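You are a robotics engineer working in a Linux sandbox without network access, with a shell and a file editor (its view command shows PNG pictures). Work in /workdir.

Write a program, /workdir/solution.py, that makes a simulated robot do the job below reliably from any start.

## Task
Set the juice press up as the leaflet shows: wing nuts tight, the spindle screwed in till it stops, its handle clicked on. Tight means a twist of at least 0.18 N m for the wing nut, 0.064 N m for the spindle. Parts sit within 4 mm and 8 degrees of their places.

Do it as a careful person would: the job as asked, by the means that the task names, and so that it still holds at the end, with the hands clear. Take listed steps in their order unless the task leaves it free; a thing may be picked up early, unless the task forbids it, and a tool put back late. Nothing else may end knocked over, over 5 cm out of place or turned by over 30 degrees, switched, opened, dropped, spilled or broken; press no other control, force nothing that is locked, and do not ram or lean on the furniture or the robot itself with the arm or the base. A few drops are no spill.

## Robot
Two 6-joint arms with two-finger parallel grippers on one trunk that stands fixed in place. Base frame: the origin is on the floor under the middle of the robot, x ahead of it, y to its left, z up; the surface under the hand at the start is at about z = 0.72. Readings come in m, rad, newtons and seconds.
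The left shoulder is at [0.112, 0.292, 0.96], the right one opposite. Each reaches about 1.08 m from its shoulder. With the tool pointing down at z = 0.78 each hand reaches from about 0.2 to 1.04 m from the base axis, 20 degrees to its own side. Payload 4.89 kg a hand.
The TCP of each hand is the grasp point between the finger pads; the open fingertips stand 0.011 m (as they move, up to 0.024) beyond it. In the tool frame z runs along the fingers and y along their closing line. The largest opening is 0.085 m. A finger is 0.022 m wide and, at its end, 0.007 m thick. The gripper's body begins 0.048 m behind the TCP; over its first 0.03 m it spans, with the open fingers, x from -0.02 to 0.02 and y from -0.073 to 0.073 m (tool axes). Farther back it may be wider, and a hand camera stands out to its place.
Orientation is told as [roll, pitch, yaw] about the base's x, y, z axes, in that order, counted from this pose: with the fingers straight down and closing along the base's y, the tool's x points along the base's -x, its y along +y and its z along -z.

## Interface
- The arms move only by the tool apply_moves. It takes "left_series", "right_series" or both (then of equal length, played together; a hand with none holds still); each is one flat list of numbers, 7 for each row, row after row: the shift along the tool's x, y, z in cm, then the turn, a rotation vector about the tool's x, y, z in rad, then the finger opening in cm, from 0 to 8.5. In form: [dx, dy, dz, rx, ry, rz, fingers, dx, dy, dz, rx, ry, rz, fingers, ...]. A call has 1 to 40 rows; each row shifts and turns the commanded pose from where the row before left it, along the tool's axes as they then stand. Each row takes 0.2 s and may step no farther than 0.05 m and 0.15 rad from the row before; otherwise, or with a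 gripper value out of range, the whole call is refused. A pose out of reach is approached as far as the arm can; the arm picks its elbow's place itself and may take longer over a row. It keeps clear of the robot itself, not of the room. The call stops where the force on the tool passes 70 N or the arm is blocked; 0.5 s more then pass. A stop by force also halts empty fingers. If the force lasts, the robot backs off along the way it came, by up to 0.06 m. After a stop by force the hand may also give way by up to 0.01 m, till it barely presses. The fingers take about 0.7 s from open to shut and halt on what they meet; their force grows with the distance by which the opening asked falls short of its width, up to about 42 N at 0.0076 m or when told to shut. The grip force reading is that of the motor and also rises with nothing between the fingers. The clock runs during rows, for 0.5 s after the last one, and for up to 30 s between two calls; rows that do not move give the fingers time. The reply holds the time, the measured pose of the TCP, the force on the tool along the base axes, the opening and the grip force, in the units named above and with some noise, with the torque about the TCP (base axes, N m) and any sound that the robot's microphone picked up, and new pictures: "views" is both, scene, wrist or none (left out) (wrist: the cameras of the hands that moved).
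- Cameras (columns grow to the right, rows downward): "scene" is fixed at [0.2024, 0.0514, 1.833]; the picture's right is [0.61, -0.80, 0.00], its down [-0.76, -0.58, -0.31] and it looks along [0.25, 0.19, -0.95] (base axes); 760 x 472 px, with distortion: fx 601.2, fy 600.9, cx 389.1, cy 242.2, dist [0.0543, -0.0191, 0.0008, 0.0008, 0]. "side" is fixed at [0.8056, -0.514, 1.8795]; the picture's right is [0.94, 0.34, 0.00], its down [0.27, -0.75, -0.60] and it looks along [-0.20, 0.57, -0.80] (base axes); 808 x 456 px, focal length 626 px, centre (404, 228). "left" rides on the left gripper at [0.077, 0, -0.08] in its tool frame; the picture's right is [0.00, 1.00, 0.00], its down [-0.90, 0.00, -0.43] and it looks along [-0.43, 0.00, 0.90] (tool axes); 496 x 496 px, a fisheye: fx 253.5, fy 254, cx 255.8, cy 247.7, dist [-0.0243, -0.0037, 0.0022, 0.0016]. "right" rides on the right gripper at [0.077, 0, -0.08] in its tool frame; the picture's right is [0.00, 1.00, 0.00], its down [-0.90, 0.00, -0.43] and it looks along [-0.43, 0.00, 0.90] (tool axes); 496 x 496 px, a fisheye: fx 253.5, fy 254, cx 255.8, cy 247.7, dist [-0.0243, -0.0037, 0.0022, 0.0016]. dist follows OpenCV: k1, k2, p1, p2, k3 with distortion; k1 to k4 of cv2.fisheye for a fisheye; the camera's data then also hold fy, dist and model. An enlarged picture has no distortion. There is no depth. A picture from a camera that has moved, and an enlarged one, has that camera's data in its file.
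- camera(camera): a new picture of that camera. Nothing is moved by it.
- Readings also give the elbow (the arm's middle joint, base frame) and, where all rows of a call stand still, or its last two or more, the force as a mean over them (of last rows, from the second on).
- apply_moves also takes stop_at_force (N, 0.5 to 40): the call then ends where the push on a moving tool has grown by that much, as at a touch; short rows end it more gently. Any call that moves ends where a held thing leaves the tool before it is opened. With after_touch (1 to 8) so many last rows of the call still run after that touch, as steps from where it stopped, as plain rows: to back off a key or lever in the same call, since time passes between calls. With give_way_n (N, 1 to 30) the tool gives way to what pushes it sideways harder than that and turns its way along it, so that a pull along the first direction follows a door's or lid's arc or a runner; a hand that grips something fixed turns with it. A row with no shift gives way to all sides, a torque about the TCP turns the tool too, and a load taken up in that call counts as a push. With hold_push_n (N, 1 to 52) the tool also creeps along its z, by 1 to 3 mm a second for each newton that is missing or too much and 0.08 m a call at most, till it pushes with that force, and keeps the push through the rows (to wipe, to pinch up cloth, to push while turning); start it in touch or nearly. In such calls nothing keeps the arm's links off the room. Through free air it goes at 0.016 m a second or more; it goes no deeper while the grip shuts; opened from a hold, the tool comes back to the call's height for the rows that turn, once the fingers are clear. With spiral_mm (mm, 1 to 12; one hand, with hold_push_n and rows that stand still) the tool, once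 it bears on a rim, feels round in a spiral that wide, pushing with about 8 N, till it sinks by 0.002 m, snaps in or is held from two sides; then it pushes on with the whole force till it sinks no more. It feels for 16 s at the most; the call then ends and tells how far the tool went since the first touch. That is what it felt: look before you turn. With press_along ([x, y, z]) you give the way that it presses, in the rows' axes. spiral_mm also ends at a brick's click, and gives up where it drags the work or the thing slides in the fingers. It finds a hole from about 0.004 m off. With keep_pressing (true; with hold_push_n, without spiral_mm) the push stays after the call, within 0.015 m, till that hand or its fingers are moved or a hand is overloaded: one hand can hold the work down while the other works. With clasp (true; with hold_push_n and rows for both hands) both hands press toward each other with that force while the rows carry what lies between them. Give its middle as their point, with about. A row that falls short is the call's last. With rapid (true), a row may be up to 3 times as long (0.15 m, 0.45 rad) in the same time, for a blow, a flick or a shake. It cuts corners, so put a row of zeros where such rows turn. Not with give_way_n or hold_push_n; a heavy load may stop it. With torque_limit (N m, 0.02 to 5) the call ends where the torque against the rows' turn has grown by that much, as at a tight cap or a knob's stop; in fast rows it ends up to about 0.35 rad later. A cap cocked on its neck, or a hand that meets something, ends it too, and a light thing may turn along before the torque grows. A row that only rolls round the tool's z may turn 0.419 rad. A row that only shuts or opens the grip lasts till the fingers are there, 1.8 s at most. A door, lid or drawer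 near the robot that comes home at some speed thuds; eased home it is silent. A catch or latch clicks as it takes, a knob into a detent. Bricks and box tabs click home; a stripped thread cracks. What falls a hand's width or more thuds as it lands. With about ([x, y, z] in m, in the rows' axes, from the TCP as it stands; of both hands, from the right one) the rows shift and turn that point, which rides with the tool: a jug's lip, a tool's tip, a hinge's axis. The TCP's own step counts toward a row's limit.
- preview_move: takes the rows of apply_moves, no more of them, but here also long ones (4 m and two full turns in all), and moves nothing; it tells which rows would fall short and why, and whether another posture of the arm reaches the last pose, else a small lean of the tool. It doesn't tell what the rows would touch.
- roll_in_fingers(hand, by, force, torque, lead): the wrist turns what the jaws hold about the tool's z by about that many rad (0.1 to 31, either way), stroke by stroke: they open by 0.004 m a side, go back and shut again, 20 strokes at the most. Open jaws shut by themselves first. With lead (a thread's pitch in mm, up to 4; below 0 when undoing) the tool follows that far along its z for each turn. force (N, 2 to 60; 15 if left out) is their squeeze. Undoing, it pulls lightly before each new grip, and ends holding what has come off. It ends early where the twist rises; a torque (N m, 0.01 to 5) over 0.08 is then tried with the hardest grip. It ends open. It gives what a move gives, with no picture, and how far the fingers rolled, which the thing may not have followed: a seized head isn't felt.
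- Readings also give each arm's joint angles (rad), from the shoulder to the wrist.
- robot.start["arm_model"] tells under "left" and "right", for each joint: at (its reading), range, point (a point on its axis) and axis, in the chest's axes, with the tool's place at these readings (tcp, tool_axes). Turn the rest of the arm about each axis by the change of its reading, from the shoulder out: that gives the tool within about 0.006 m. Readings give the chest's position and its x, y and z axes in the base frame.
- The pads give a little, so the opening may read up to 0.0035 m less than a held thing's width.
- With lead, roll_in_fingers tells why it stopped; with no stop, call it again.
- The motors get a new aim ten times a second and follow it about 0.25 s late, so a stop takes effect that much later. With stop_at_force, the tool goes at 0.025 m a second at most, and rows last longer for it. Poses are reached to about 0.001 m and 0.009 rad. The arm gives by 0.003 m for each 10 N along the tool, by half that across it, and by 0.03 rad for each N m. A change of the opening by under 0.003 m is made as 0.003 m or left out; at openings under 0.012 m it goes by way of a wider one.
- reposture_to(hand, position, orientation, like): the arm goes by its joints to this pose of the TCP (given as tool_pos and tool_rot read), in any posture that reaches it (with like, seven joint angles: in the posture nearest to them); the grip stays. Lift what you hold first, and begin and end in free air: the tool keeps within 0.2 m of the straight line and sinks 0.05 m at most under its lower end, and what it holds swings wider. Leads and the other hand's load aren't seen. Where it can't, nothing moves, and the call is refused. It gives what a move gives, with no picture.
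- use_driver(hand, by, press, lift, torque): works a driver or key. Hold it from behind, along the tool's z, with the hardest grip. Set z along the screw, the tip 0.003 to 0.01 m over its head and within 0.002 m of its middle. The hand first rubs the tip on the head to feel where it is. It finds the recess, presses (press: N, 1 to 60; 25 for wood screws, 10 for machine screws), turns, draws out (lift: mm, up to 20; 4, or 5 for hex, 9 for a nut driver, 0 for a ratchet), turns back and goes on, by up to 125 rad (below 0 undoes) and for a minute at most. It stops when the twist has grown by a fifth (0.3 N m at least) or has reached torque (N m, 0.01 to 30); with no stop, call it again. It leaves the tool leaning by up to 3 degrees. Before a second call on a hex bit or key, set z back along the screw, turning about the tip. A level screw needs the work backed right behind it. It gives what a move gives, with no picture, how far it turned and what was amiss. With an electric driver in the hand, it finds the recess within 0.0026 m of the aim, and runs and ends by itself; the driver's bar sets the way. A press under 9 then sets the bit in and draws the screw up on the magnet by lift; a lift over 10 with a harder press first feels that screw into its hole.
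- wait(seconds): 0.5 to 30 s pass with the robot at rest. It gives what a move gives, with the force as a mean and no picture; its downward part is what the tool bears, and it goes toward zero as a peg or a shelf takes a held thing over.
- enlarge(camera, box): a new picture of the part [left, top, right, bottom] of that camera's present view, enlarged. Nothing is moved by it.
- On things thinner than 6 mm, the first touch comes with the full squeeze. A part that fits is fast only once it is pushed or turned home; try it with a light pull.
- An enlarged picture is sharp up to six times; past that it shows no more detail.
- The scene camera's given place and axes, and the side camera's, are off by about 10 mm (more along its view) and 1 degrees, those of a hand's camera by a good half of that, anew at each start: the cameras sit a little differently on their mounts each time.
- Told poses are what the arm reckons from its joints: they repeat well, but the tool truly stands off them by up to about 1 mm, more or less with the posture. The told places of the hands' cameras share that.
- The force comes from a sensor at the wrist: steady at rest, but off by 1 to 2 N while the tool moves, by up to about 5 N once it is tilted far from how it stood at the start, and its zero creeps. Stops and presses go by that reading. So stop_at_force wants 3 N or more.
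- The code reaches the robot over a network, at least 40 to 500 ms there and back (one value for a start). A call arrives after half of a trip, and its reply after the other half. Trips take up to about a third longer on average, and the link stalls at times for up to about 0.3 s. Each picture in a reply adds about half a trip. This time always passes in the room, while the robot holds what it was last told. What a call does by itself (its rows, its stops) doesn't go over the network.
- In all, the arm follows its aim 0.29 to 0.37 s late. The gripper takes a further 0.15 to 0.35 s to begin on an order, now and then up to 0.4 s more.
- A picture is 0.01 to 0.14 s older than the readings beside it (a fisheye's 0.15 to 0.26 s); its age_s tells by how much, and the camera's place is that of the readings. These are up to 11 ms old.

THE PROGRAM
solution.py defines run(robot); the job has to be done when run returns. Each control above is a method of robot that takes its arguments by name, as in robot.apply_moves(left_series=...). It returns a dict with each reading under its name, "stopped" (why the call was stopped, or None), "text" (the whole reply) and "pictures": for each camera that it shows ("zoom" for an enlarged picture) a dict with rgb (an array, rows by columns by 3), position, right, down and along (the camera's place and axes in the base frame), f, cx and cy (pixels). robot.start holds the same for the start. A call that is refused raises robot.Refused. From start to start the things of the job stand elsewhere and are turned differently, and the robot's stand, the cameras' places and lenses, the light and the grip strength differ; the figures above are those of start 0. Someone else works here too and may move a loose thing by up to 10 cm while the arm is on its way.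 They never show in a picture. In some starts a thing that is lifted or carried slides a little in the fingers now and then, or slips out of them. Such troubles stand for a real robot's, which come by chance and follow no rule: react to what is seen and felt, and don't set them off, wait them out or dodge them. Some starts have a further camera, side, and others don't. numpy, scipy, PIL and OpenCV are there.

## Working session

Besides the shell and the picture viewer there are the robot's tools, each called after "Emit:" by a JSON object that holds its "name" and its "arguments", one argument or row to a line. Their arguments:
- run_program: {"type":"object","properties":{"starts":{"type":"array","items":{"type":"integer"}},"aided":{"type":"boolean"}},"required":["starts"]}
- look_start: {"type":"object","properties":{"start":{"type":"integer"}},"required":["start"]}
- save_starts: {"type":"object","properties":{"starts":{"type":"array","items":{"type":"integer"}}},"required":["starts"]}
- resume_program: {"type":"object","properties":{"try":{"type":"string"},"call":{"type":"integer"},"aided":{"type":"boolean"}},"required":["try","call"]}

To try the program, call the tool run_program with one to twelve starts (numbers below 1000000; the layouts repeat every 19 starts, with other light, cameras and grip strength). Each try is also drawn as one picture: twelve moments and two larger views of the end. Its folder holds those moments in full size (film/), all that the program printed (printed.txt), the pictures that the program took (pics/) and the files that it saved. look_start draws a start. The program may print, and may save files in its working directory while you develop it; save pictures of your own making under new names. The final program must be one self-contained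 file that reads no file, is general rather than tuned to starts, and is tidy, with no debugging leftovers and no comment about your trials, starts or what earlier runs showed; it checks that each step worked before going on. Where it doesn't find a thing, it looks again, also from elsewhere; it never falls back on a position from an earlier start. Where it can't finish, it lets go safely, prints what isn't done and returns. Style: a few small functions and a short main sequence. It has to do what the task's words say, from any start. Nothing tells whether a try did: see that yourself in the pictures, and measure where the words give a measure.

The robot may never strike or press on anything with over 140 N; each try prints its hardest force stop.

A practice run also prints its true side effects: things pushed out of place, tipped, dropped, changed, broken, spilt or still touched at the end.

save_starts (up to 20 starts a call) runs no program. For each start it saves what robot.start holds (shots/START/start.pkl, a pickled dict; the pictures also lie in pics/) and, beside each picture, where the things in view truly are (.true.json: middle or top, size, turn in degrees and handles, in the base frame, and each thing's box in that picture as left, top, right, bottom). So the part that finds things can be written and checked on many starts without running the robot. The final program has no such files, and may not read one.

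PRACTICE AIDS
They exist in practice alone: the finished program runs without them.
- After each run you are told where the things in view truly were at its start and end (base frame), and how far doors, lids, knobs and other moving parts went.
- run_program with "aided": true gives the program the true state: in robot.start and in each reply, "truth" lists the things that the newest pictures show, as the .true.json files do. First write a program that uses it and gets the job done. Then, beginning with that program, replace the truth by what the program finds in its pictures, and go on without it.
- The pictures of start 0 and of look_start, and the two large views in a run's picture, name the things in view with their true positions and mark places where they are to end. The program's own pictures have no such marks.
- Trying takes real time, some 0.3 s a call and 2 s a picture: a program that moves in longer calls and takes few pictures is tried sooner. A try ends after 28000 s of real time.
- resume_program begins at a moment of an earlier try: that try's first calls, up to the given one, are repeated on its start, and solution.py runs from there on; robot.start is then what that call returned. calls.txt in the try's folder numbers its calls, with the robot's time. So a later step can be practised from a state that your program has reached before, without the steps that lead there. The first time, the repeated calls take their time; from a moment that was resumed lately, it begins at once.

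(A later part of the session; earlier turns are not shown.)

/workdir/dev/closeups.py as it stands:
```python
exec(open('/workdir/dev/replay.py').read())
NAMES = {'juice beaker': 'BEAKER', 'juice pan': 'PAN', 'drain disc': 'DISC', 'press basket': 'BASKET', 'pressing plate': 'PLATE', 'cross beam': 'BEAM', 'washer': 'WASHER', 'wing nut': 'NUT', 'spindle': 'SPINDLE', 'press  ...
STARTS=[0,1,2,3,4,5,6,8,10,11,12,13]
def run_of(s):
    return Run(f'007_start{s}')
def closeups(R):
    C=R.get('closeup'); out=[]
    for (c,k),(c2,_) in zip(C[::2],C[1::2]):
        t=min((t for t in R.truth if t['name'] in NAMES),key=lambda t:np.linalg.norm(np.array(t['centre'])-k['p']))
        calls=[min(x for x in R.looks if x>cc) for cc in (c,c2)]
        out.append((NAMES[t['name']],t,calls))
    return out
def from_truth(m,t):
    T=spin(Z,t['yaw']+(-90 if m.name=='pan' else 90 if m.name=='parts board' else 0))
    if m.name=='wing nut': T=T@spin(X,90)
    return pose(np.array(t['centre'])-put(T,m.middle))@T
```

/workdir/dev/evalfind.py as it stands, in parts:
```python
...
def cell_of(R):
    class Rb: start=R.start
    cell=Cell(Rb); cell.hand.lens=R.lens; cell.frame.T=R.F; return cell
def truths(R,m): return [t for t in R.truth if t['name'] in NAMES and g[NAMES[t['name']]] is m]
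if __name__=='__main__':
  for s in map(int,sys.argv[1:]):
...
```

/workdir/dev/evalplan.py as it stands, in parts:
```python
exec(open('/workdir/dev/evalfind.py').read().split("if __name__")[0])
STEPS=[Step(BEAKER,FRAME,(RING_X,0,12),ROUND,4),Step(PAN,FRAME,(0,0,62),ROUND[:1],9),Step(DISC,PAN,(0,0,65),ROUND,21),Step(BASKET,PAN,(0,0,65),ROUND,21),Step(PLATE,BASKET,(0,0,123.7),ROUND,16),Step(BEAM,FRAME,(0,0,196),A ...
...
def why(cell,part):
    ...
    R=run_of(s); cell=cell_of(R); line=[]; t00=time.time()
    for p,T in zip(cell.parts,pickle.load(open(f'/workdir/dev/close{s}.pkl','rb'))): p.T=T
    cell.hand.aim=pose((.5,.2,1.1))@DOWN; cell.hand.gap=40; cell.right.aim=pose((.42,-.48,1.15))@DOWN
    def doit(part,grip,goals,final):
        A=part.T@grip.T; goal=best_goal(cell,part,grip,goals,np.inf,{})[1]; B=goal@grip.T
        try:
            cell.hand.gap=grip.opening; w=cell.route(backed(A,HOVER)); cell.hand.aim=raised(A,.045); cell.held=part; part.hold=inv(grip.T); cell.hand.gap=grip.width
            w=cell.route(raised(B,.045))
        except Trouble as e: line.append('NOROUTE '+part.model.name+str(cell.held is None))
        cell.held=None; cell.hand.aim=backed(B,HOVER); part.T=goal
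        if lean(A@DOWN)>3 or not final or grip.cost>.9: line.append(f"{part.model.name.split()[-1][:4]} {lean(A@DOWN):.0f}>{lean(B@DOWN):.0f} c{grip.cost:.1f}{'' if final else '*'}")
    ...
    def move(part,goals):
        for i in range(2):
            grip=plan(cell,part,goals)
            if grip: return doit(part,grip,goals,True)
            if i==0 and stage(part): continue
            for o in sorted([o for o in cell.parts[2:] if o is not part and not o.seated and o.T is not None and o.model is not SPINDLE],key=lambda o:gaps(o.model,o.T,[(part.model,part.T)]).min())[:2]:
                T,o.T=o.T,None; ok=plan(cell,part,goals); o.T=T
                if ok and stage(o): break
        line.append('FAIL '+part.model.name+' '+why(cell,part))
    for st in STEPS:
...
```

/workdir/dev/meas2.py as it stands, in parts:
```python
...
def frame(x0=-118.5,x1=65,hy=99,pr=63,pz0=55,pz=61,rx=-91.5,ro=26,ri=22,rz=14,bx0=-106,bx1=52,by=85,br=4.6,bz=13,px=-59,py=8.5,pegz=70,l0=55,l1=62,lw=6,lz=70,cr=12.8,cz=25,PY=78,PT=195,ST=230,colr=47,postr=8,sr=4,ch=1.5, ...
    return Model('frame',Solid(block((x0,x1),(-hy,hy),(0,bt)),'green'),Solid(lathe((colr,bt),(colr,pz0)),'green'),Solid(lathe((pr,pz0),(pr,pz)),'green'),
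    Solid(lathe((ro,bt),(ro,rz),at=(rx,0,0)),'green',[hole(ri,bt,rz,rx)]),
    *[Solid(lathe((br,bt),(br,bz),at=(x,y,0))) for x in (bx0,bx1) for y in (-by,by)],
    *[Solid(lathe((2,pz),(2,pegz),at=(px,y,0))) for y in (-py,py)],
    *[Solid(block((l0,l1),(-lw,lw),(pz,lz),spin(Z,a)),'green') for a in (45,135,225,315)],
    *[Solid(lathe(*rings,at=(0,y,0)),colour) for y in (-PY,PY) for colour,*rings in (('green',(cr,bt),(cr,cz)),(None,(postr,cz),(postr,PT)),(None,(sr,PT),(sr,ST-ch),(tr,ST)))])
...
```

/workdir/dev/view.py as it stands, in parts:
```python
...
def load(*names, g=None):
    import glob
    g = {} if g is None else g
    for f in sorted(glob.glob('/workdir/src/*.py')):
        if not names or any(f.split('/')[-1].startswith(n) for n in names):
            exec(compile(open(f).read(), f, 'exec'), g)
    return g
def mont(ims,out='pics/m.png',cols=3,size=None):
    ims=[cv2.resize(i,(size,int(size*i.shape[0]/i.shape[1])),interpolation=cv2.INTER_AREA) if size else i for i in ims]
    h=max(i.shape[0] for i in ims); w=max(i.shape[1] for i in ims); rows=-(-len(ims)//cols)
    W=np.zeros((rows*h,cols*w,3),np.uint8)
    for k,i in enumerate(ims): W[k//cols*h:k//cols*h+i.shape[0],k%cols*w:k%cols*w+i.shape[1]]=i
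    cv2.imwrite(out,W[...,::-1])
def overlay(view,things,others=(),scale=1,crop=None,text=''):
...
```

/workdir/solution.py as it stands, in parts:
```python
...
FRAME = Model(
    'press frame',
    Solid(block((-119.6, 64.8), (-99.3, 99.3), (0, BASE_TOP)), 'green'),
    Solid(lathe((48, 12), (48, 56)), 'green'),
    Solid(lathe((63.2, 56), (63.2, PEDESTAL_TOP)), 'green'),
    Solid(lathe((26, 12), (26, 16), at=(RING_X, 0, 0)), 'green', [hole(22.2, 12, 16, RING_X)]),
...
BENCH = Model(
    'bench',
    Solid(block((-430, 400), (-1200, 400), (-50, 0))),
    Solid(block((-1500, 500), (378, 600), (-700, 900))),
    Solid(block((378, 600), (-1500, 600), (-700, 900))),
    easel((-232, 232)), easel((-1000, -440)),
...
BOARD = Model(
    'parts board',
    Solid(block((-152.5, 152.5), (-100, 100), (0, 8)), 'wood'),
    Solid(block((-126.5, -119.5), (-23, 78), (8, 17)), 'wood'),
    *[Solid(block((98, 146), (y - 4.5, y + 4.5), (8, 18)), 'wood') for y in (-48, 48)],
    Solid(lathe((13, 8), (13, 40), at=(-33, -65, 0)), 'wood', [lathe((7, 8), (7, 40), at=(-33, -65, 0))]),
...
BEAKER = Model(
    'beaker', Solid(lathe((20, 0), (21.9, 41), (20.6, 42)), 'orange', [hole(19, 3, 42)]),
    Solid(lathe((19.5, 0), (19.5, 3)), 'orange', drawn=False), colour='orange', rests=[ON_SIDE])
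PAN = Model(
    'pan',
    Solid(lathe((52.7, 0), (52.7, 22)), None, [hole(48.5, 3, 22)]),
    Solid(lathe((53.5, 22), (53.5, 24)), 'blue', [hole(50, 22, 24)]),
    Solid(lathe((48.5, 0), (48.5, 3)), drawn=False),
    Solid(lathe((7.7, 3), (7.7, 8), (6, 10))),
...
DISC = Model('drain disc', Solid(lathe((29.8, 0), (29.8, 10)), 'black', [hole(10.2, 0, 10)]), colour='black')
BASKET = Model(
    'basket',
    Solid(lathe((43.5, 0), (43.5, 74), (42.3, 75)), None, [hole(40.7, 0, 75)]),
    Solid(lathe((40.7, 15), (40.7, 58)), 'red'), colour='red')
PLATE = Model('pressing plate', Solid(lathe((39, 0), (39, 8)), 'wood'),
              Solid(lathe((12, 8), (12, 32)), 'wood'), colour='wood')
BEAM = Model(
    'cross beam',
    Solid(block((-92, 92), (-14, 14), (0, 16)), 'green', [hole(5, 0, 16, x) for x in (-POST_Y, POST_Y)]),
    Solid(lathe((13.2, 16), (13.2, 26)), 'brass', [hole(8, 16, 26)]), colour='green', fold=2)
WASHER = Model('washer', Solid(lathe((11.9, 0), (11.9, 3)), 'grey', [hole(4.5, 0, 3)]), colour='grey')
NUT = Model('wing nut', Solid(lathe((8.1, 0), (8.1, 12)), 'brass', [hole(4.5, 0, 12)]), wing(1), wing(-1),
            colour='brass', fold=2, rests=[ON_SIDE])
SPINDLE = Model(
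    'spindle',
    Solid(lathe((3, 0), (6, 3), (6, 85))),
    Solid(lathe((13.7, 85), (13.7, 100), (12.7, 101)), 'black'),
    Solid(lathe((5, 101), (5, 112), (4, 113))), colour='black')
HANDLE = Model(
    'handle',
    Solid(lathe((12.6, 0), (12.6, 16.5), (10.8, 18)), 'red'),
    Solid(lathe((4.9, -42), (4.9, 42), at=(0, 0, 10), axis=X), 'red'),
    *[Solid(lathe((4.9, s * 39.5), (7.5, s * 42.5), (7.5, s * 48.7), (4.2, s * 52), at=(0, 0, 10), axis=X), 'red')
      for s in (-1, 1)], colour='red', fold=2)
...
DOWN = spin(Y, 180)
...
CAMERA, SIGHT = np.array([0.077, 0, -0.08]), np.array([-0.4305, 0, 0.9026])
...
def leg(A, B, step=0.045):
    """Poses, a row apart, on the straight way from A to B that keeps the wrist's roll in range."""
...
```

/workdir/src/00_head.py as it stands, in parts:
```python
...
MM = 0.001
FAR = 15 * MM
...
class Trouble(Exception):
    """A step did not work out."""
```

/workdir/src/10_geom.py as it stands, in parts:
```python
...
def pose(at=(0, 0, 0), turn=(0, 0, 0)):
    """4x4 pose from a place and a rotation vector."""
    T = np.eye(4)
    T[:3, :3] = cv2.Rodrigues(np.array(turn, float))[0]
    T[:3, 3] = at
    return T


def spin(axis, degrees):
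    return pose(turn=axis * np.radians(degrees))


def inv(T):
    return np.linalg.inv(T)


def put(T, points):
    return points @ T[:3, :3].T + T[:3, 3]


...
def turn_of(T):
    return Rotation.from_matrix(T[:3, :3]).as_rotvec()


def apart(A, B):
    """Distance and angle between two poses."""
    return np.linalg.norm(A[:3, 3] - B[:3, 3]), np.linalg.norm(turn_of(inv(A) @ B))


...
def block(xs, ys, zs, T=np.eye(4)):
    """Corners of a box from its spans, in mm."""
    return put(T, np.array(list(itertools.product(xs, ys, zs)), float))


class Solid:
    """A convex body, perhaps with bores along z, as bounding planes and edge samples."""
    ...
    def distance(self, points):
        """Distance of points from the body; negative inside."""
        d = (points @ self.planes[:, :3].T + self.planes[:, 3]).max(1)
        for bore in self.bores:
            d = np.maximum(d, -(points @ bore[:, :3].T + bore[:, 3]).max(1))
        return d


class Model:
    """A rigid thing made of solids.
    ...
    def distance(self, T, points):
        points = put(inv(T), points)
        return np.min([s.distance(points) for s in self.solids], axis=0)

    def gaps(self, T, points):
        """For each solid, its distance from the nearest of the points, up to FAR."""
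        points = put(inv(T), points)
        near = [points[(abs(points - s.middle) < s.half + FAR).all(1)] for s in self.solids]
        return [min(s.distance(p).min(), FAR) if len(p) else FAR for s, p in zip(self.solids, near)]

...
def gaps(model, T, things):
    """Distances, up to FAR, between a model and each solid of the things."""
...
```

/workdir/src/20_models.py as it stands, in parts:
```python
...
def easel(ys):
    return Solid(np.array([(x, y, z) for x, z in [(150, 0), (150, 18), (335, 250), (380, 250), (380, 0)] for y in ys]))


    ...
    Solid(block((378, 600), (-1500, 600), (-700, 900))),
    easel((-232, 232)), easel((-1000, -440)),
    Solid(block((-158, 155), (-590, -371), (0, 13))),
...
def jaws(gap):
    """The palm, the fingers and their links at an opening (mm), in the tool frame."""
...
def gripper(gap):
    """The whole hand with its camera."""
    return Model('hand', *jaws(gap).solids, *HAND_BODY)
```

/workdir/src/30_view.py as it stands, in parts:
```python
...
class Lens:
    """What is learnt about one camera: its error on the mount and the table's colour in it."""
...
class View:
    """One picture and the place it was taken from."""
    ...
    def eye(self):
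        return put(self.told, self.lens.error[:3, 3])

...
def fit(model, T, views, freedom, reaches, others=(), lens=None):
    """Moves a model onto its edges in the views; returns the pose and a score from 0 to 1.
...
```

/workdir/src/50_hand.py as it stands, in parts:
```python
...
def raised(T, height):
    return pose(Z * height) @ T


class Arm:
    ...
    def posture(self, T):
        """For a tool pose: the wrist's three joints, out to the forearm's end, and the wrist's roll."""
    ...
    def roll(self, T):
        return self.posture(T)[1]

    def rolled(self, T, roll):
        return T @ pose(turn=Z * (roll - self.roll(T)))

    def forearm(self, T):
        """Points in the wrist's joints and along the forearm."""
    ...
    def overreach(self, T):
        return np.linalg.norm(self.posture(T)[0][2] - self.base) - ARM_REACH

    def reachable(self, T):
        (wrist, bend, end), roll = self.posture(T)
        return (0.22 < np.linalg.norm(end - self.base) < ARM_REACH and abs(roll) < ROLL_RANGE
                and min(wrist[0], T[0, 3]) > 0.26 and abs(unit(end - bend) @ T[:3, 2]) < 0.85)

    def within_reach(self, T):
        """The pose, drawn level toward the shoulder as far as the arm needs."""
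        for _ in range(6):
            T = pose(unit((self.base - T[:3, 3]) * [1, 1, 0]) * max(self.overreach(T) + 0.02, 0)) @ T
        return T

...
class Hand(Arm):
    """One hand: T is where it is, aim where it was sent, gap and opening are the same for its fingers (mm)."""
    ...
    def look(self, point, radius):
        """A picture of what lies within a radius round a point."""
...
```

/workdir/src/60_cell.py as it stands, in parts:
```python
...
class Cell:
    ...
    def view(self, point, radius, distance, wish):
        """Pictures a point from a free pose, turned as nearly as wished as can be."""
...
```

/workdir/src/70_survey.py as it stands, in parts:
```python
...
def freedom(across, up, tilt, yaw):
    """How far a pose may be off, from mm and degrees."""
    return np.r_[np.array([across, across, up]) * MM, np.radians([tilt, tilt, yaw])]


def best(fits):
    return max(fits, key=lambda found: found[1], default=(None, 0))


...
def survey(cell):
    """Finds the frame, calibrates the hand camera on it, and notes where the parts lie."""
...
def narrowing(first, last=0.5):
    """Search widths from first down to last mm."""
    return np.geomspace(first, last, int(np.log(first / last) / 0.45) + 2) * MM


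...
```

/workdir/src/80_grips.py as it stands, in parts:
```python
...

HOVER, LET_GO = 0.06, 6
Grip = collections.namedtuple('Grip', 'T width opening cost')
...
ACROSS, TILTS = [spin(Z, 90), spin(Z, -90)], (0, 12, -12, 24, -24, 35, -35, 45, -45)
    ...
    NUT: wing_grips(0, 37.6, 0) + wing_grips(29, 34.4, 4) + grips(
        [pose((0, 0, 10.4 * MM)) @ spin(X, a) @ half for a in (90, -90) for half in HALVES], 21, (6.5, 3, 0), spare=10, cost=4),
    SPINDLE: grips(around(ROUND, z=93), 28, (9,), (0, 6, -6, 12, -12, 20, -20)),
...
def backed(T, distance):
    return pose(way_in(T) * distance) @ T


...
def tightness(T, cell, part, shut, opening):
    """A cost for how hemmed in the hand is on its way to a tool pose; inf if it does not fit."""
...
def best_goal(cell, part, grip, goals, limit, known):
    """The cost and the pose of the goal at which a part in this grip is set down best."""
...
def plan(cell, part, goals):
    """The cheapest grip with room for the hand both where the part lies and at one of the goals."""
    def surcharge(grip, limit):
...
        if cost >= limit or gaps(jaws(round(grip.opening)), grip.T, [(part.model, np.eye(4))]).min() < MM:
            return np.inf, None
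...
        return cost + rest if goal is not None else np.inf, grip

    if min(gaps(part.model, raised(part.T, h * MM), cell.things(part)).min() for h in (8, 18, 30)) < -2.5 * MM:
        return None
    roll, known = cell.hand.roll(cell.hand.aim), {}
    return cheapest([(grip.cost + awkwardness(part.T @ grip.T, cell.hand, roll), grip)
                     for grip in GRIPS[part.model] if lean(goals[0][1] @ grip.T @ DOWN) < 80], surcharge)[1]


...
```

```bash
cd /workdir && cat > /tmp/t.py <<'E'
exec(open('/workdir/dev/evalfind.py').read().split("if __name__")[0])
s=6
R=run_of(s); cell=cell_of(R)
for p,T in zip(cell.parts,pickle.load(open(f'/workdir/dev/close{s}.pkl','rb'))): p.T=T
part=cell.parts[5]; F=inv(cell.frame.T); print(cell.frame.T[:3,3],np.degrees(turn_of(cell.frame.T)))
for az in (30,45,60,75,90):
  for tilt in (24,35,45,52):
    T=pose(put(part.T,21*MM*Z))@spin(Z,az)@spin(Y,-tilt)@DOWN@pose(Z*(2-23.8)*MM)
    arm=cell.hand.forearm(T)
    d=[round(1000*s_.distance(put(F,arm)).min()) for s_ in BENCH.solids[:4]]
    print(az,tilt,round(cell.hand.overreach(T),3),round(cell.hand.overreach(raised(T,.06)),3),round(cell.hand.roll(T),2),d,(np.array(BENCH.gaps(cell.frame.T,put(T,gripper(38).skin)))[:4]*1000).round(),(put(F,cell.hand.posture(T)[0][2])*1000).round())
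E
python /tmp/t.py
```

```text
[0.77507926 0.21204759 0.71983528] [ 4.05840346e-10 -1.17052155e-09  1.25880227e-02]
30 24 -0.095 -0.094 -0.28 [219, 4, 283, 207] [15. 15. 15.  4.] [-15. 354. 223.]
30 35 -0.124 -0.126 -0.27 [177, 22, 324, 222] [14. 15. 15.  2.] [-43. 336. 182.]
30 45 -0.139 -0.145 -0.25 [132, 36, 357, 224] [13. 15. 15. -0.] [-62. 322. 139.]
30 52 -0.143 -0.153 -0.22 [99, 44, 377, 211] [ 6. 15. 15. -2.] [-70. 314. 107.]
45 24 -0.081 -0.079 -0.56 [224, 23, 265, 193] [15. 15. 15. -2.] [  3. 335. 228.]
45 35 -0.104 -0.106 -0.54 [183, 49, 299, 202] [14. 15. 15. -6.] [-18. 309. 188.]
45 45 -0.115 -0.121 -0.5 [140, 70, 325, 203] [ 13.  15.  15. -10.] [-31. 288. 146.]
45 52 -0.116 -0.125 -0.46 [106, 83, 342, 195] [  6.  15.  15. -13.] [-37. 275. 113.]
60 24 -0.061 -0.059 -0.84 [233, 37, 241, 174] [15. 15. 15. -7.] [ 26. 321. 235.]
60 35 -0.077 -0.078 -0.83 [195, 70, 265, 176] [ 14.  15.  15. -14.] [ 12. 288. 199.]
60 45 -0.084 -0.089 -0.79 [153, 96, 284, 171] [ 13.  15.  15. -18.] [  4. 261. 158.]
60 52 -0.084 -0.091 -0.75 [120, 112, 295, 164] [  6.  15.  15. -22.] [  1. 245. 126.]
75 24 -0.037 -0.034 -1.13 [243, 46, 213, 152] [15. 15. 15. -6.] [ 51. 312. 245.]
75 35 -0.045 -0.045 -1.14 [211, 83, 226, 145] [ 14.  15.  15. -20.] [ 47. 274. 214.]
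75 45 -0.048 -0.05 -1.13 [175, 113, 235, 133] [ 13.  15.  15. -30.] [ 44. 245. 178.]
75 52 -0.046 -0.051 -1.11 [145, 131, 241, 121] [  6.  15.  15. -35.] [ 43. 227. 149.]
90 24 -0.01 -0.006 -1.42 [256, 49, 183, 129] [ 15.  15.  15. -12.] [ 79. 309. 256.]
90 35 -0.008 -0.007 -1.47 [231, 88, 183, 112] [ 14.  15.  15. -28.] [ 84. 270. 231.]
90 45 -0.005 -0.005 -1.5 [203, 119, 183, 92] [ 13.  15.  15. -36.] [ 89. 239. 203.]
90 52 -0.001 -0.003 -1.53 [180, 137, 183, 76] [  6.  15.  15. -36.] [ 92. 220. 181.]
```

```bash
cd /workdir && cat > /tmp/t.py <<'E'
exec(open('/workdir/dev/evalfind.py').read().split("if __name__")[0])
ims=[]
for s in (6,4):
    R=run_of(s); C=[c for n,t,c in closeups(R) if n==('PLATE' if s==6 else 'HANDLE')][0]
    V=R.survey()
    for v in [V[0],V[-1],R.view(C[1])]:
        ims.append(overlay(v,[(BENCH,R.F)],scale=430/v.size[0]))
mont(ims)
E
python /tmp/t.py; cat dev/room2.py
```

```text
import sys,pickle,time,json; sys.path.insert(0,'dev')
from view import *
G=load(); globals().update(G)
out=[]
for s,F in ((0,(.575,.262)),(6,(.775,.212)),(4,(.725,.262))):
  st=pickle.load(open(f'shots/{s}/start.pkl','rb')); T=pose((*F,.72))
  for c in('scene','side'):
    p=st['pictures'][c]; v=View(p,Lens(p))
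    T2,s2=fit(FRAME,T,[v],[.03,.03,.01,.02,.02,.02],[.015,.008,.004,.002,.002])
    im=v.rgb.copy()
    for so in BENCH.solids:
        e=so.edges; 
        for k in np.linspace(-.5,.5,7):
            for u in v.project(put(T2,e[:,:3]+e[:,3:6]*e[:,13:14]*k)):
                if abs(u).max()<2000: cv2.circle(im,(int(u[0]),int(u[1])),1,(255,0,255),-1)
    out.append(im)
mont(out[:4],cols=2,size=700)
```

View /workdir/pics/m.png

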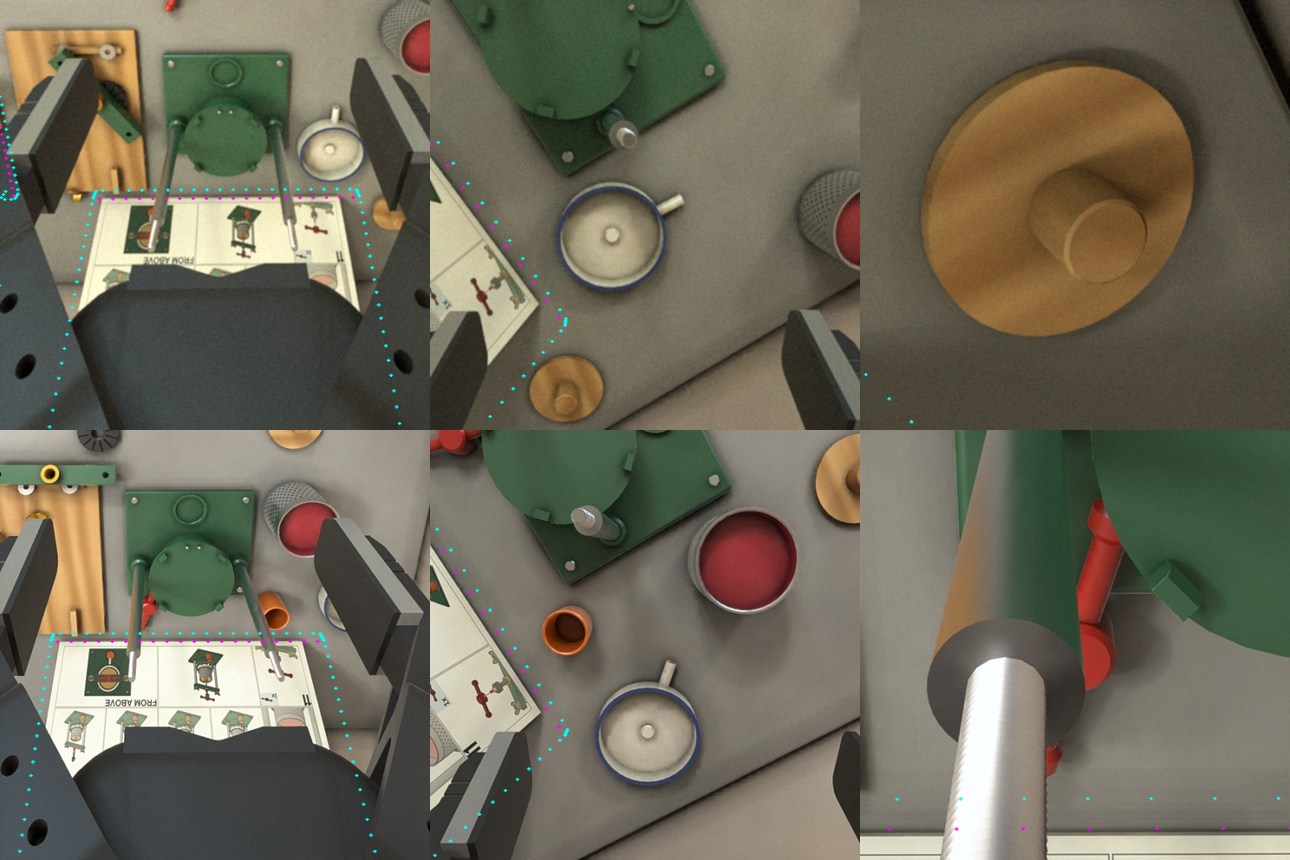

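```bash
cd /workdir && cat > /tmp/t.py <<'E'
exec(open('/workdir/dev/evalfind.py').read().split("if __name__")[0])
ims=[]
for s in (6,4,0,1,12):
    R=run_of(s); V=R.survey()+[R.view(c[1]) for n,t,c in closeups(R)]
    res=[]
    for W in (195,200,205,210,215):
        M=Model('l',Solid(block((0,2),(-W,W),(0,290))))
        for tilt in (30,38,46):
            T=R.F@pose((.158,0,.003))@spin(Y,tilt)
            T,sc=fit(M,T,V,freedom(10,10,5,2),narrowing(12,1),[(FRAME,R.F)])
            res.append((sc,W,inv(R.F)@T,M))
    res.sort(key=lambda r:-r[0])
    for sc,W,T,M in res[:2]: print(s,round(sc,2),W,(T[:3,3]*1000).round(1),np.degrees(turn_of(T)).round(1))
    sc,W,T,M=res[0]
    if s in(6,1):
      st=R.start['pictures']; 
      for v in (V[0],V[1],View(st['scene'],Lens(st['scene']))): ims.append(overlay(v,[(M,R.F@T)],scale=430/v.size[0]))
mont(ims)
E
OMP_NUM_THREADS=1 python /tmp/t.py
```

```text
6 0.92 210 [162.6 -10.1   5. ] [ 0.1 28.7 -0. ]
6 0.92 210 [162.5 -10.1   5.1] [ 0.1 29.  -0. ]
4 0.95 210 [162.4 -10.1   5.4] [-0.1 29.4 -0.1]
4 0.95 210 [162.4 -10.1   5.4] [-0.1 29.5 -0.1]
0 0.92 210 [163.  -10.1   5.6] [ 0.  29.5 -0.1]
0 0.92 210 [163.  -10.1   5.6] [ 0.  29.4 -0.1]
1 0.91 210 [162.7  -9.6   5.2] [ 0.  29.5 -0.1]
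1 0.91 210 [162.7  -9.6   5.2] [ 0.  29.4 -0.1]
12 0.89 210 [162.7 -10.1   5.3] [ 0.  29.3 -0. ]
12 0.89 210 [162.7 -10.1   5.3] [ 0.  29.3 -0. ]
```

View /workdir/pics/m.png

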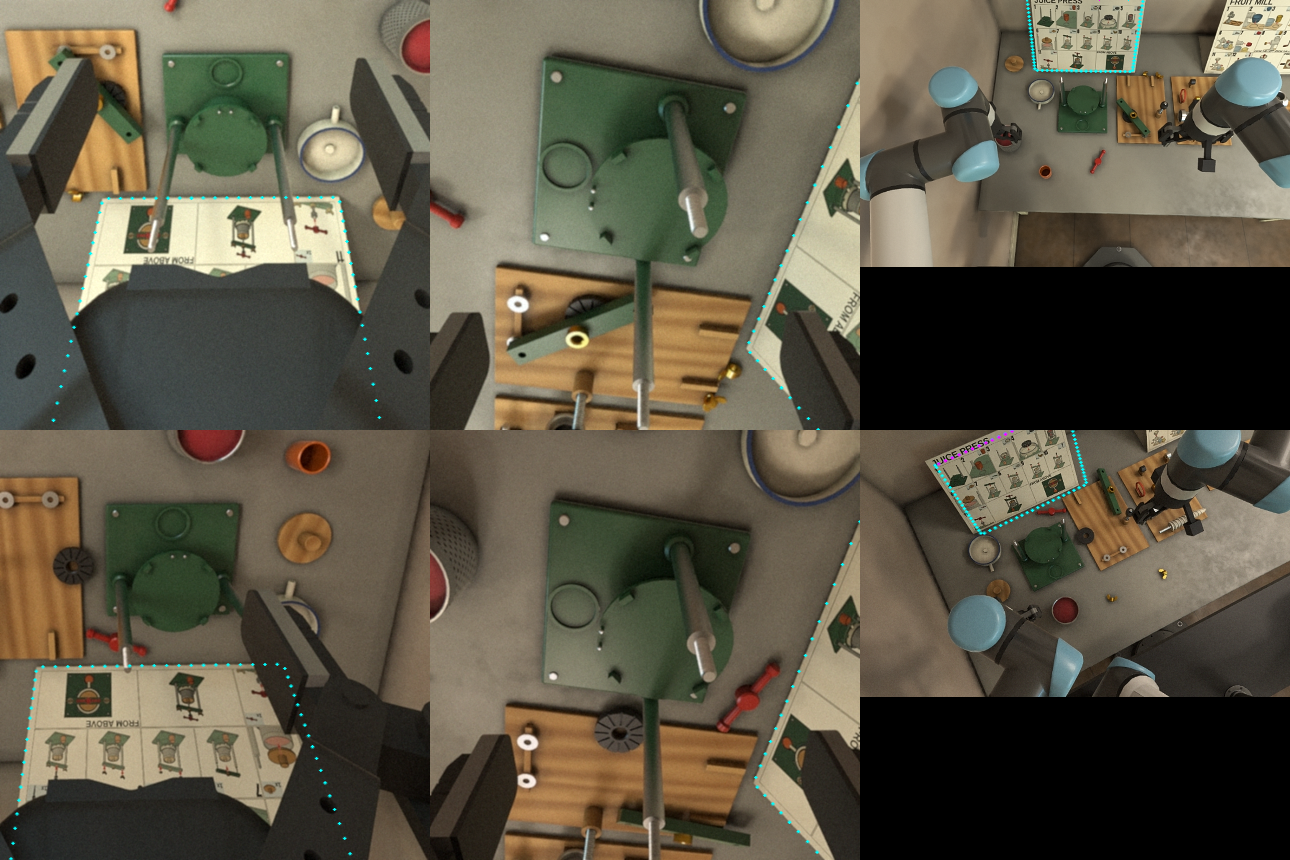

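```bash
cd /workdir && cat > /tmp/t.py <<'E'
exec(open('/workdir/dev/evalfind.py').read().split("if __name__")[0])
ims=[]
for s in (6,0,12,10):
    R=run_of(s); st=R.start['pictures']
    for c in ('scene','side'):
      if c not in st: continue
      v=View(st[c],Lens(st[c])); res=[]
      for H in (300,320,340,360):
        M=Model('l',Solid(block((0,2),(-210,210),(0,H))))
        both=Model('b',*FRAME.solids,Solid(block((0,2),(-210,210),(0,H),pose((162.6,-10,5))@spin(Y,29.4))),BOARD.solids[0].__class__(block((-152.4,152.4),(-99.8,99.8),(0,8),pose((-7,-240,0)))))
        T,sc=fit(both,R.F,[v],freedom(20,20,1,1),narrowing(15,2)); res.append((round(sc,3),H,T))
      sc,H,F=max(res,key=lambda r:r[0]); M=Model('l',Solid(block((0,2),(-210,210),(0,H))))
      r=[fit(M,F@pose((.1626,y,.005))@spin(Y,29.4),[v],freedom(10,2,1,1),narrowing(15,2)) for y in (-.62,-.65,-.68,-.71)]
      T,sc=best(r); print(s,c,[x[:2] for x in res],round(sc,2),((inv(F)@T)[:3,3]*1000).round())
      if s in(6,12): ims.append(overlay(v,[(M,T),(M,F@pose((.1626,-.01,.005))@spin(Y,29.4)),(Model('',*BENCH.solids[5:]),F),(Model('',Solid(block((-430,378),(378,379),(0,1)))),F)],scale=640/v.size[0]))
mont(ims,cols=2)
E
OMP_NUM_THREADS=1 python /tmp/t.py
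```

```text
6 scene [(np.float64(0.589), 300), (np.float64(0.589), 320), (np.float64(0.588), 340), (np.float64(0.586), 360)] 0.73 [ 162. -722.    5.]
6 side [(np.float64(0.628), 300), (np.float64(0.594), 320), (np.float64(0.59), 340), (np.float64(0.589), 360)] 0.96 [ 161. -720.    5.]
0 scene [(np.float64(0.635), 300), (np.float64(0.597), 320), (np.float64(0.6), 340), (np.float64(0.599), 360)] 0.19 [ 162. -619.    5.]
0 side [(np.float64(0.596), 300), (np.float64(0.547), 320), (np.float64(0.571), 340), (np.float64(0.564), 360)] 0.02 [ 164. -622.    5.]
12 scene [(np.float64(0.589), 300), (np.float64(0.588), 320), (np.float64(0.587), 340), (np.float64(0.586), 360)] 0.5 [ 156. -718.    5.]
12 side [(np.float64(0.623), 300), (np.float64(0.495), 320), (np.float64(0.598), 340), (np.float64(0.594), 360)] 0 [ 163. -620.    5.]
10 scene [(np.float64(0.683), 300), (np.float64(0.622), 320), (np.float64(0.631), 340), (np.float64(0.632), 360)] 0.98 [ 163. -721.    5.]
10 side [(np.float64(0.631), 300), (np.float64(0.578), 320), (np.float64(0.574), 340), (np.float64(0.583), 360)] 0.99 [ 162. -721.    5.]
```

View /workdir/pics/m.png

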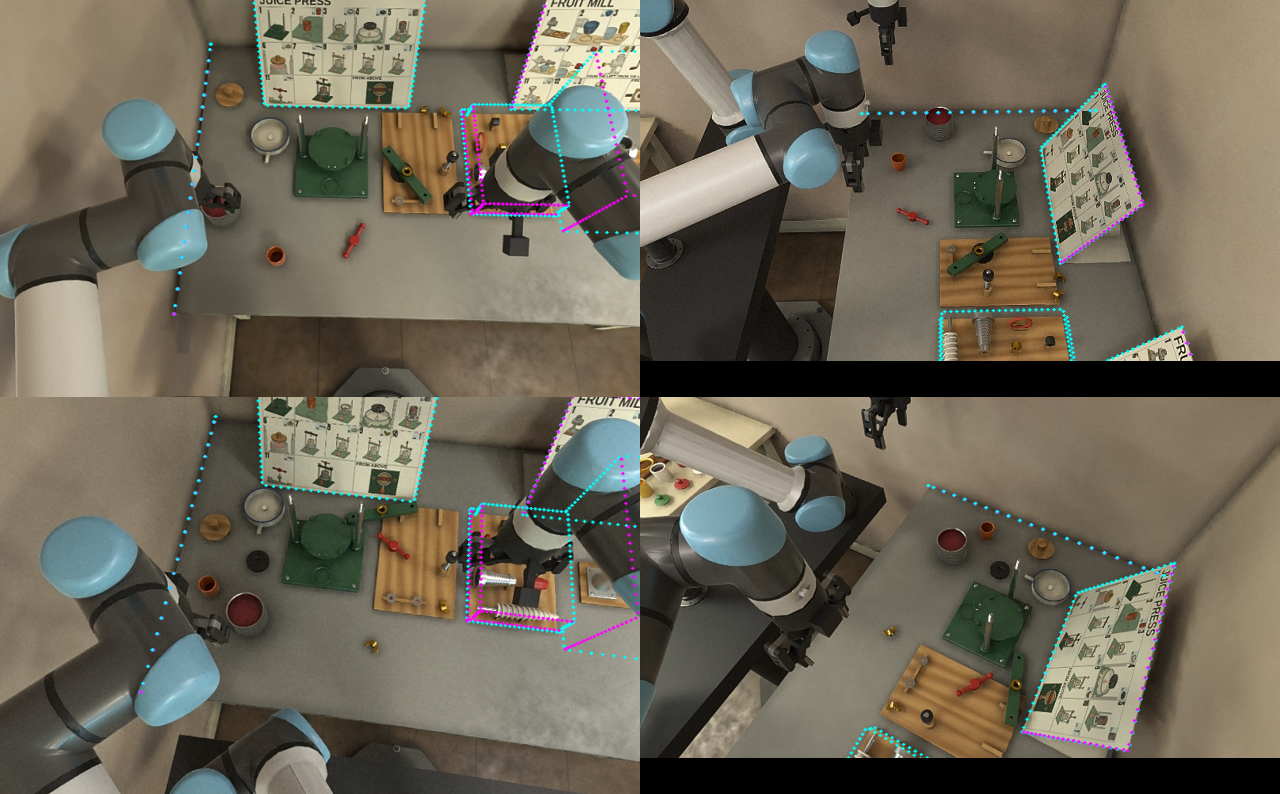

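```bash
cd /workdir && python - <<'E'
s=open('src/20_models.py').read()
s=s.replace("[(150, 0), (150, 18), (335, 250), (380, 250), (380, 0)]","[(156, 0), (307, 270), (380, 270), (380, 0)]").replace("easel((-232, 232)), easel((-1000, -440))","easel((-224, 204)), easel((-935, -505))")
open('src/20_models.py','w').write(s)
s=open('dev/evalplan.py').read()
s=s.replace("        line.append('FAIL '+part.model.name+' '+why(cell,part))","        line.append('FAIL '+part.model.name+' '+why(cell,part)); cell.hand=cell.right; line.append(why(cell,part)); cell.hand=cell.left")
open('dev/evalplan.py','w').write(s)
E
export OMP_NUM_THREADS=1 OPENBLAS_NUM_THREADS=1
(timeout 550 python dev/evalplan.py 0 4 10 > /tmp/a.txt 2>&1 & timeout 550 python dev/evalplan.py 6 > /tmp/b.txt 2>&1; wait); cat /tmp/a.txt /tmp/b.txt
```

```text
0 15s pan 12>12 c0.0 | (disc 5s) | bask 12>12 c0.5 | plat 24>24 c0.5 | nut 19>72 c0.5 | nut 20>72 c0.5 | hand 24>24 c2.5
4 14s pan 12>12 c0.5 | (disc 4s) | beam 26>0 c0.5 | wash 7>0 c0.0 | wash 7>0 c0.0 | nut 36>54 c1.0 | nut 19>72 c1.2 | NOROUTE handleFalse | hand 20>12 c0.5
10 20s beak 24>24 c0.0 | pan 12>12 c0.5 | plat 12>12 c0.0 | beam 18>12 c0.0 | wash 12>12 c0.5 | nut 19>74 c4.5 | nut 34>54 c1.0 | spin 12>12 c0.0 | NOROUTE handleTrue
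6 22s left | beam 1>0 c0.0* | (disc 10s) | bask 24>24 c0.5 | plat 35>35 c0.5 | none | right | nut 8>9 c0.0* | nut 36>54 c0.5 | FAIL wing nut [ 154. -264.    9.] [] [('reach', 966), ('arm-beam+arm-frame+arm-nut+arm-washer+board', 4), ('arm-beam+arm-frame+arm-nut+arm-washer+bench+board', 2)] | [ 154. -264.    9.] [] [('reach', 900), ('arm-bench+bench+board', 56), ('board', 8), ('arm-bench+bench', 4), ('bench+board', 4)]
```

```bash
cd /workdir && cat > src/60_cell.py <<'E'
# ---------------------------------------------------------------- the workplace

TURNS = [spin(Z, a) @ spin(Y, tilt) @ spin(Z, yaw - a) @ DOWN for tilt in (0, 13, 26, 39, 52)
         for a in range(0, 360 if tilt else 1, 30) for yaw in range(0, 360, 30)]
SIDESTEPS = [np.eye(4), pose(0.03 * Z), *[pose(put(spin(Z, a), reach * X + 0.005 * Z))
                                          for reach in (0.02, 0.04, 0.07) for a in range(0, 360, 45)]]


class Part:
    """A thing and its pose, if known. hold is its pose in the tool frame while it is held."""

    def __init__(self, model):
        self.model, self.T, self.hold, self.seated = model, None, None, False

    @property
    def middle(self):
        return put(self.T, self.model.middle)


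class Cell:
    """All that is known to stand on the bench, and the ways of the working hand among it."""

    def __init__(self, robot):
        self.left, self.right = Hand(robot, 'left'), Hand(robot, 'right')
        self.hand, self.held = self.left, None
        self.parts = [Part(model) for model in (
            FRAME, BOARD, BEAM, PAN, BASKET, PLATE, BEAKER, DISC, SPINDLE, HANDLE, NUT, NUT, WASHER, WASHER)]
        self.frame, self.board = self.parts[:2]

    @property
    def table(self):
        return self.frame.T[2, 3]

    def things(self, *without):
        """Models and poses of all that stands about."""
        things = [(p.model, p.T) for p in self.parts if p.T is not None and p not in (self.held, *without)]
        return things if self.frame.T is None else [(BENCH, self.frame.T), *things]

    def room(self, T, opening, *without):
        """Gaps round the open hand at a tool pose; negative if the arm cannot go there."""
        if not self.hand.reachable(T):
            return np.array([-1.0])
        things, arm = self.things(*without), self.hand.forearm(T)
        if any(model.distance(at, arm).min() < ARM_GIRTH for model, at in things
               if at[2, 3] + 2 * model.radius > arm[:, 2].min() - ARM_GIRTH):
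            return np.array([-1.0])
        return gaps(gripper(round(opening)), T, things)

    def clearance(self, T, gap, load):
        """The least gap round the hand, and round its load of (part, hold) pairs, at a tool pose."""
        parts = [part for part, _ in load]
        return min([self.room(T, gap, *parts).min(),
                    *[gaps(part.model, T @ hold, self.things(part)).min() for part, hold in load]])

    def clear(self, A, B, need, gap, load):
        return all(self.clearance(T, gap, load) >= need for T in self.hand.leg(A, B, 0.012 if need < FAR else 0.03))

    def way_out(self, T, gap, load):
        """A pose beside a tool pose, or that pose, from which the way up is clear; None if there is none."""
        need = np.clip(self.clearance(T, gap, load) - MM, -3 * MM, 1.5 * MM)
        for aside in (shift @ T for shift in SIDESTEPS):
            top = self.hand.within_reach(raised(aside, max(self.table + 0.3 - aside[2, 3], 0.05)))
            if self.clear(T, aside, need, gap, load) and self.clear(aside, top, need, gap, load):
                return aside

    def route(self, B):
        """Waypoints to a tool pose: straight if that is clear, else up, across and down."""
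        hand, floor = self.hand, self.table + 0.12
        A, shape = hand.aim, (hand.gap, [(self.held, self.held.hold)] if self.held else [])
        near = min(A[2, 3], B[2, 3]) > floor or np.linalg.norm((A - B)[:2, 3]) < 0.1
        if near and self.clear(A, B, max(min(self.clearance(T, *shape) for T in (A, B)) - MM, MM), *shape):
            return [B]
        ends = [self.way_out(T, *shape) for T in (A, B)]
        for top in max(A[2, 3], B[2, 3], floor + 0.02) + np.arange(0, 0.32, 0.03):
            over = [hand.within_reach(raised(T, top - T[2, 3])) for T in ends if T is not None]
            home = hand.rolled(pose((0.45, self.frame.T[1, 3] - 0.2 + 0.1 * hand.side, top)) @ DOWN, 0)
            for way in (over, [over[0], home, over[1]]) if len(over) == 2 else ():
                if all(self.clear(*pair, FAR, *shape) for pair in itertools.pairwise([way[0], *way])):
                    return [ends[0], *way, ends[1], B]
        raise Trouble('there is no free way for the arm')

    def travel(self, B):
        stopped = self.hand.move(*self.route(B))
        if stopped or apart(self.hand.T, B)[0] > 5 * MM:
            raise Trouble(f'the arm did not arrive: {stopped}')

    def view(self, point, radius, distance, wish):
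        """Pictures a point from a free pose, turned as nearly as wished as can be."""
        def unlike(turn):
            return apart(turn, wish)[1] + 2 * np.linalg.norm(put(turn, SIGHT) - put(wish, SIGHT))
        for turn in sorted([wish, *TURNS], key=unlike):
            T = pose(point - put(turn, CAMERA + distance * SIGHT)) @ turn
            if put(turn, SIGHT)[2] < -0.6 and self.room(T, self.hand.gap).min() >= FAR:
                self.travel(T)
                return self.hand.look(point, radius)
        raise Trouble('there is no free place to look from')


E
python - <<'E'
s=open('/workdir/src/80_grips.py').read()
s=s.replace("""        cost = tightness(part.T @ grip.T, cell, part, grip.width, grip.opening)
        if cost >= limit or gaps(jaws(round(grip.opening)), grip.T, [(part.model, np.eye(4))]).min() < MM:
            return np.inf, None
        rest, goal = best_goal(cell, part, grip, goals, limit - cost, known)
        return cost + rest if goal is not None else np.inf, grip
""","""        T = part.T @ grip.T
        cost = tightness(T, cell, part, grip.width, grip.opening)
        if cost >= limit or gaps(jaws(round(grip.opening)), T, [(part.model, part.T)]).min() < MM:
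            return np.inf, None
        rest, goal = best_goal(cell, part, grip, goals, limit - cost, known)
        if (goal is None or cell.way_out(backed(T, HOVER), grip.opening, []) is None
                or cell.way_out(raised(T, LIFT), grip.width, [(part, inv(grip.T))]) is None):
            return np.inf, None
        return cost + rest, grip
""")
s=s.replace("HOVER, LET_GO = 0.06, 6","HOVER, LIFT, LET_GO = 0.06, 0.02, 6")
s=s.replace("for h in (8, 18, 30))","for h in (7, 14, 20))")
s=s.replace("21, (6.5, 3, 0), spare=10, cost=4)","21, (6.5, 3, 0), TILTS, (0, 4, -4), 10, 4)")
open('/workdir/src/80_grips.py','w').write(s)
s=open('/workdir/dev/evalplan.py').read()
s=s.replace("raised(A,.045); cell.held","raised(A,LIFT); cell.held")
open('/workdir/dev/evalplan.py','w').write(s)
E
export OMP_NUM_THREADS=1 OPENBLAS_NUM_THREADS=1
(timeout 550 python dev/evalplan.py 0 1 2 3 4 5 > /tmp/a.txt 2>&1 & timeout 550 python dev/evalplan.py 6 8 10 11 12 13 > /tmp/b.txt 2>&1; wait); cat /tmp/a.txt /tmp/b.txt
```

```text
0 18s pan 12>12 c0.0 | (disc 5s) | bask 12>12 c0.5 | plat 24>24 c0.5 | nut 19>72 c0.5 | nut 20>72 c0.5 | hand 24>24 c2.5
1 18s (disc 5s) | beam 21>12 c2.5 | nut 26>63 c0.8 | nut 31>63 c1.5 | hand 24>24 c3.0
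2 31s beak 24>24 c0.0 | left | beam 0>0 c1.0* | (disc 11s) | plat 24>24 c0.5 | nut 27>67 c5.0 | left | nut 10>12 c5.3* | nut 36>54 c0.5 | ( nut 11s) | hand 24>24 c1.0
3 17s plat 12>12 c0.0 | beam 9>0 c0.0 | none | left | nut 8>9 c1.0* | nut 36>54 c0.5 | ( nut 5s) | right | nut 0>0 c0.0* | nut 36>54 c0.5
4 16s pan 12>12 c0.5 | beam 26>0 c0.5 | wash 7>0 c0.0 | wash 7>0 c0.0 | nut 36>54 c1.0 | nut 19>72 c1.2 | hand 20>12 c0.5
5 23s beak 12>12 c0.0 | NOROUTE pressing plateFalse | plat 35>35 c0.5 | beam 3>0 c2.0 | nut 27>63 c1.0 | right | nut 8>9 c4.2* | nut 36>54 c0.5 | ( nut 10s)
6 27s left | beam 1>0 c0.0* | (disc 11s) | bask 24>24 c0.5 | plat 35>35 c0.5 | none | right | nut 8>9 c0.0* | nut 36>54 c0.5 | ( nut 4s) | right | nut 15>35 c5.3* | nut 36>54 c0.5
8 16s beak 12>12 c0.0 | pan 12>12 c0.0 | left | nut 3>45 c1.0* | nut 36>54 c0.5 | left | nut 9>9 c0.5* | nut 36>54 c0.5 | hand 12>12 c0.5
10 20s beak 24>24 c0.0 | pan 12>12 c0.5 | plat 12>12 c0.0 | beam 18>12 c0.0 | wash 12>12 c0.5 | nut 19>74 c4.5 | nut 34>54 c1.0 | spin 12>12 c0.0
11 17s (disc 4s) | plat 35>35 c0.5 | beam 4>12 c0.0 | nut 19>72 c0.8 | left | nut 1>0 c1.0* | nut 36>54 c0.5 | hand 31>24 c0.5
12 15s beak 12>12 c0.0 | (disc 4s) | plat 24>24 c0.5 | beam 5>12 c0.5 | nut 19>72 c0.8 | nut 18>72 c0.5 | hand 12>12 c1.0
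13 19s disc 8>0 c0.0 | (disc 5s) | NOROUTE pressing plateFalse | plat 24>24 c0.5 | nut 18>74 c4.5 | left | nut 26>27 c1.0* | nut 36>54 c0.5 | ( nut 5s) | hand 12>12 c2.5
```

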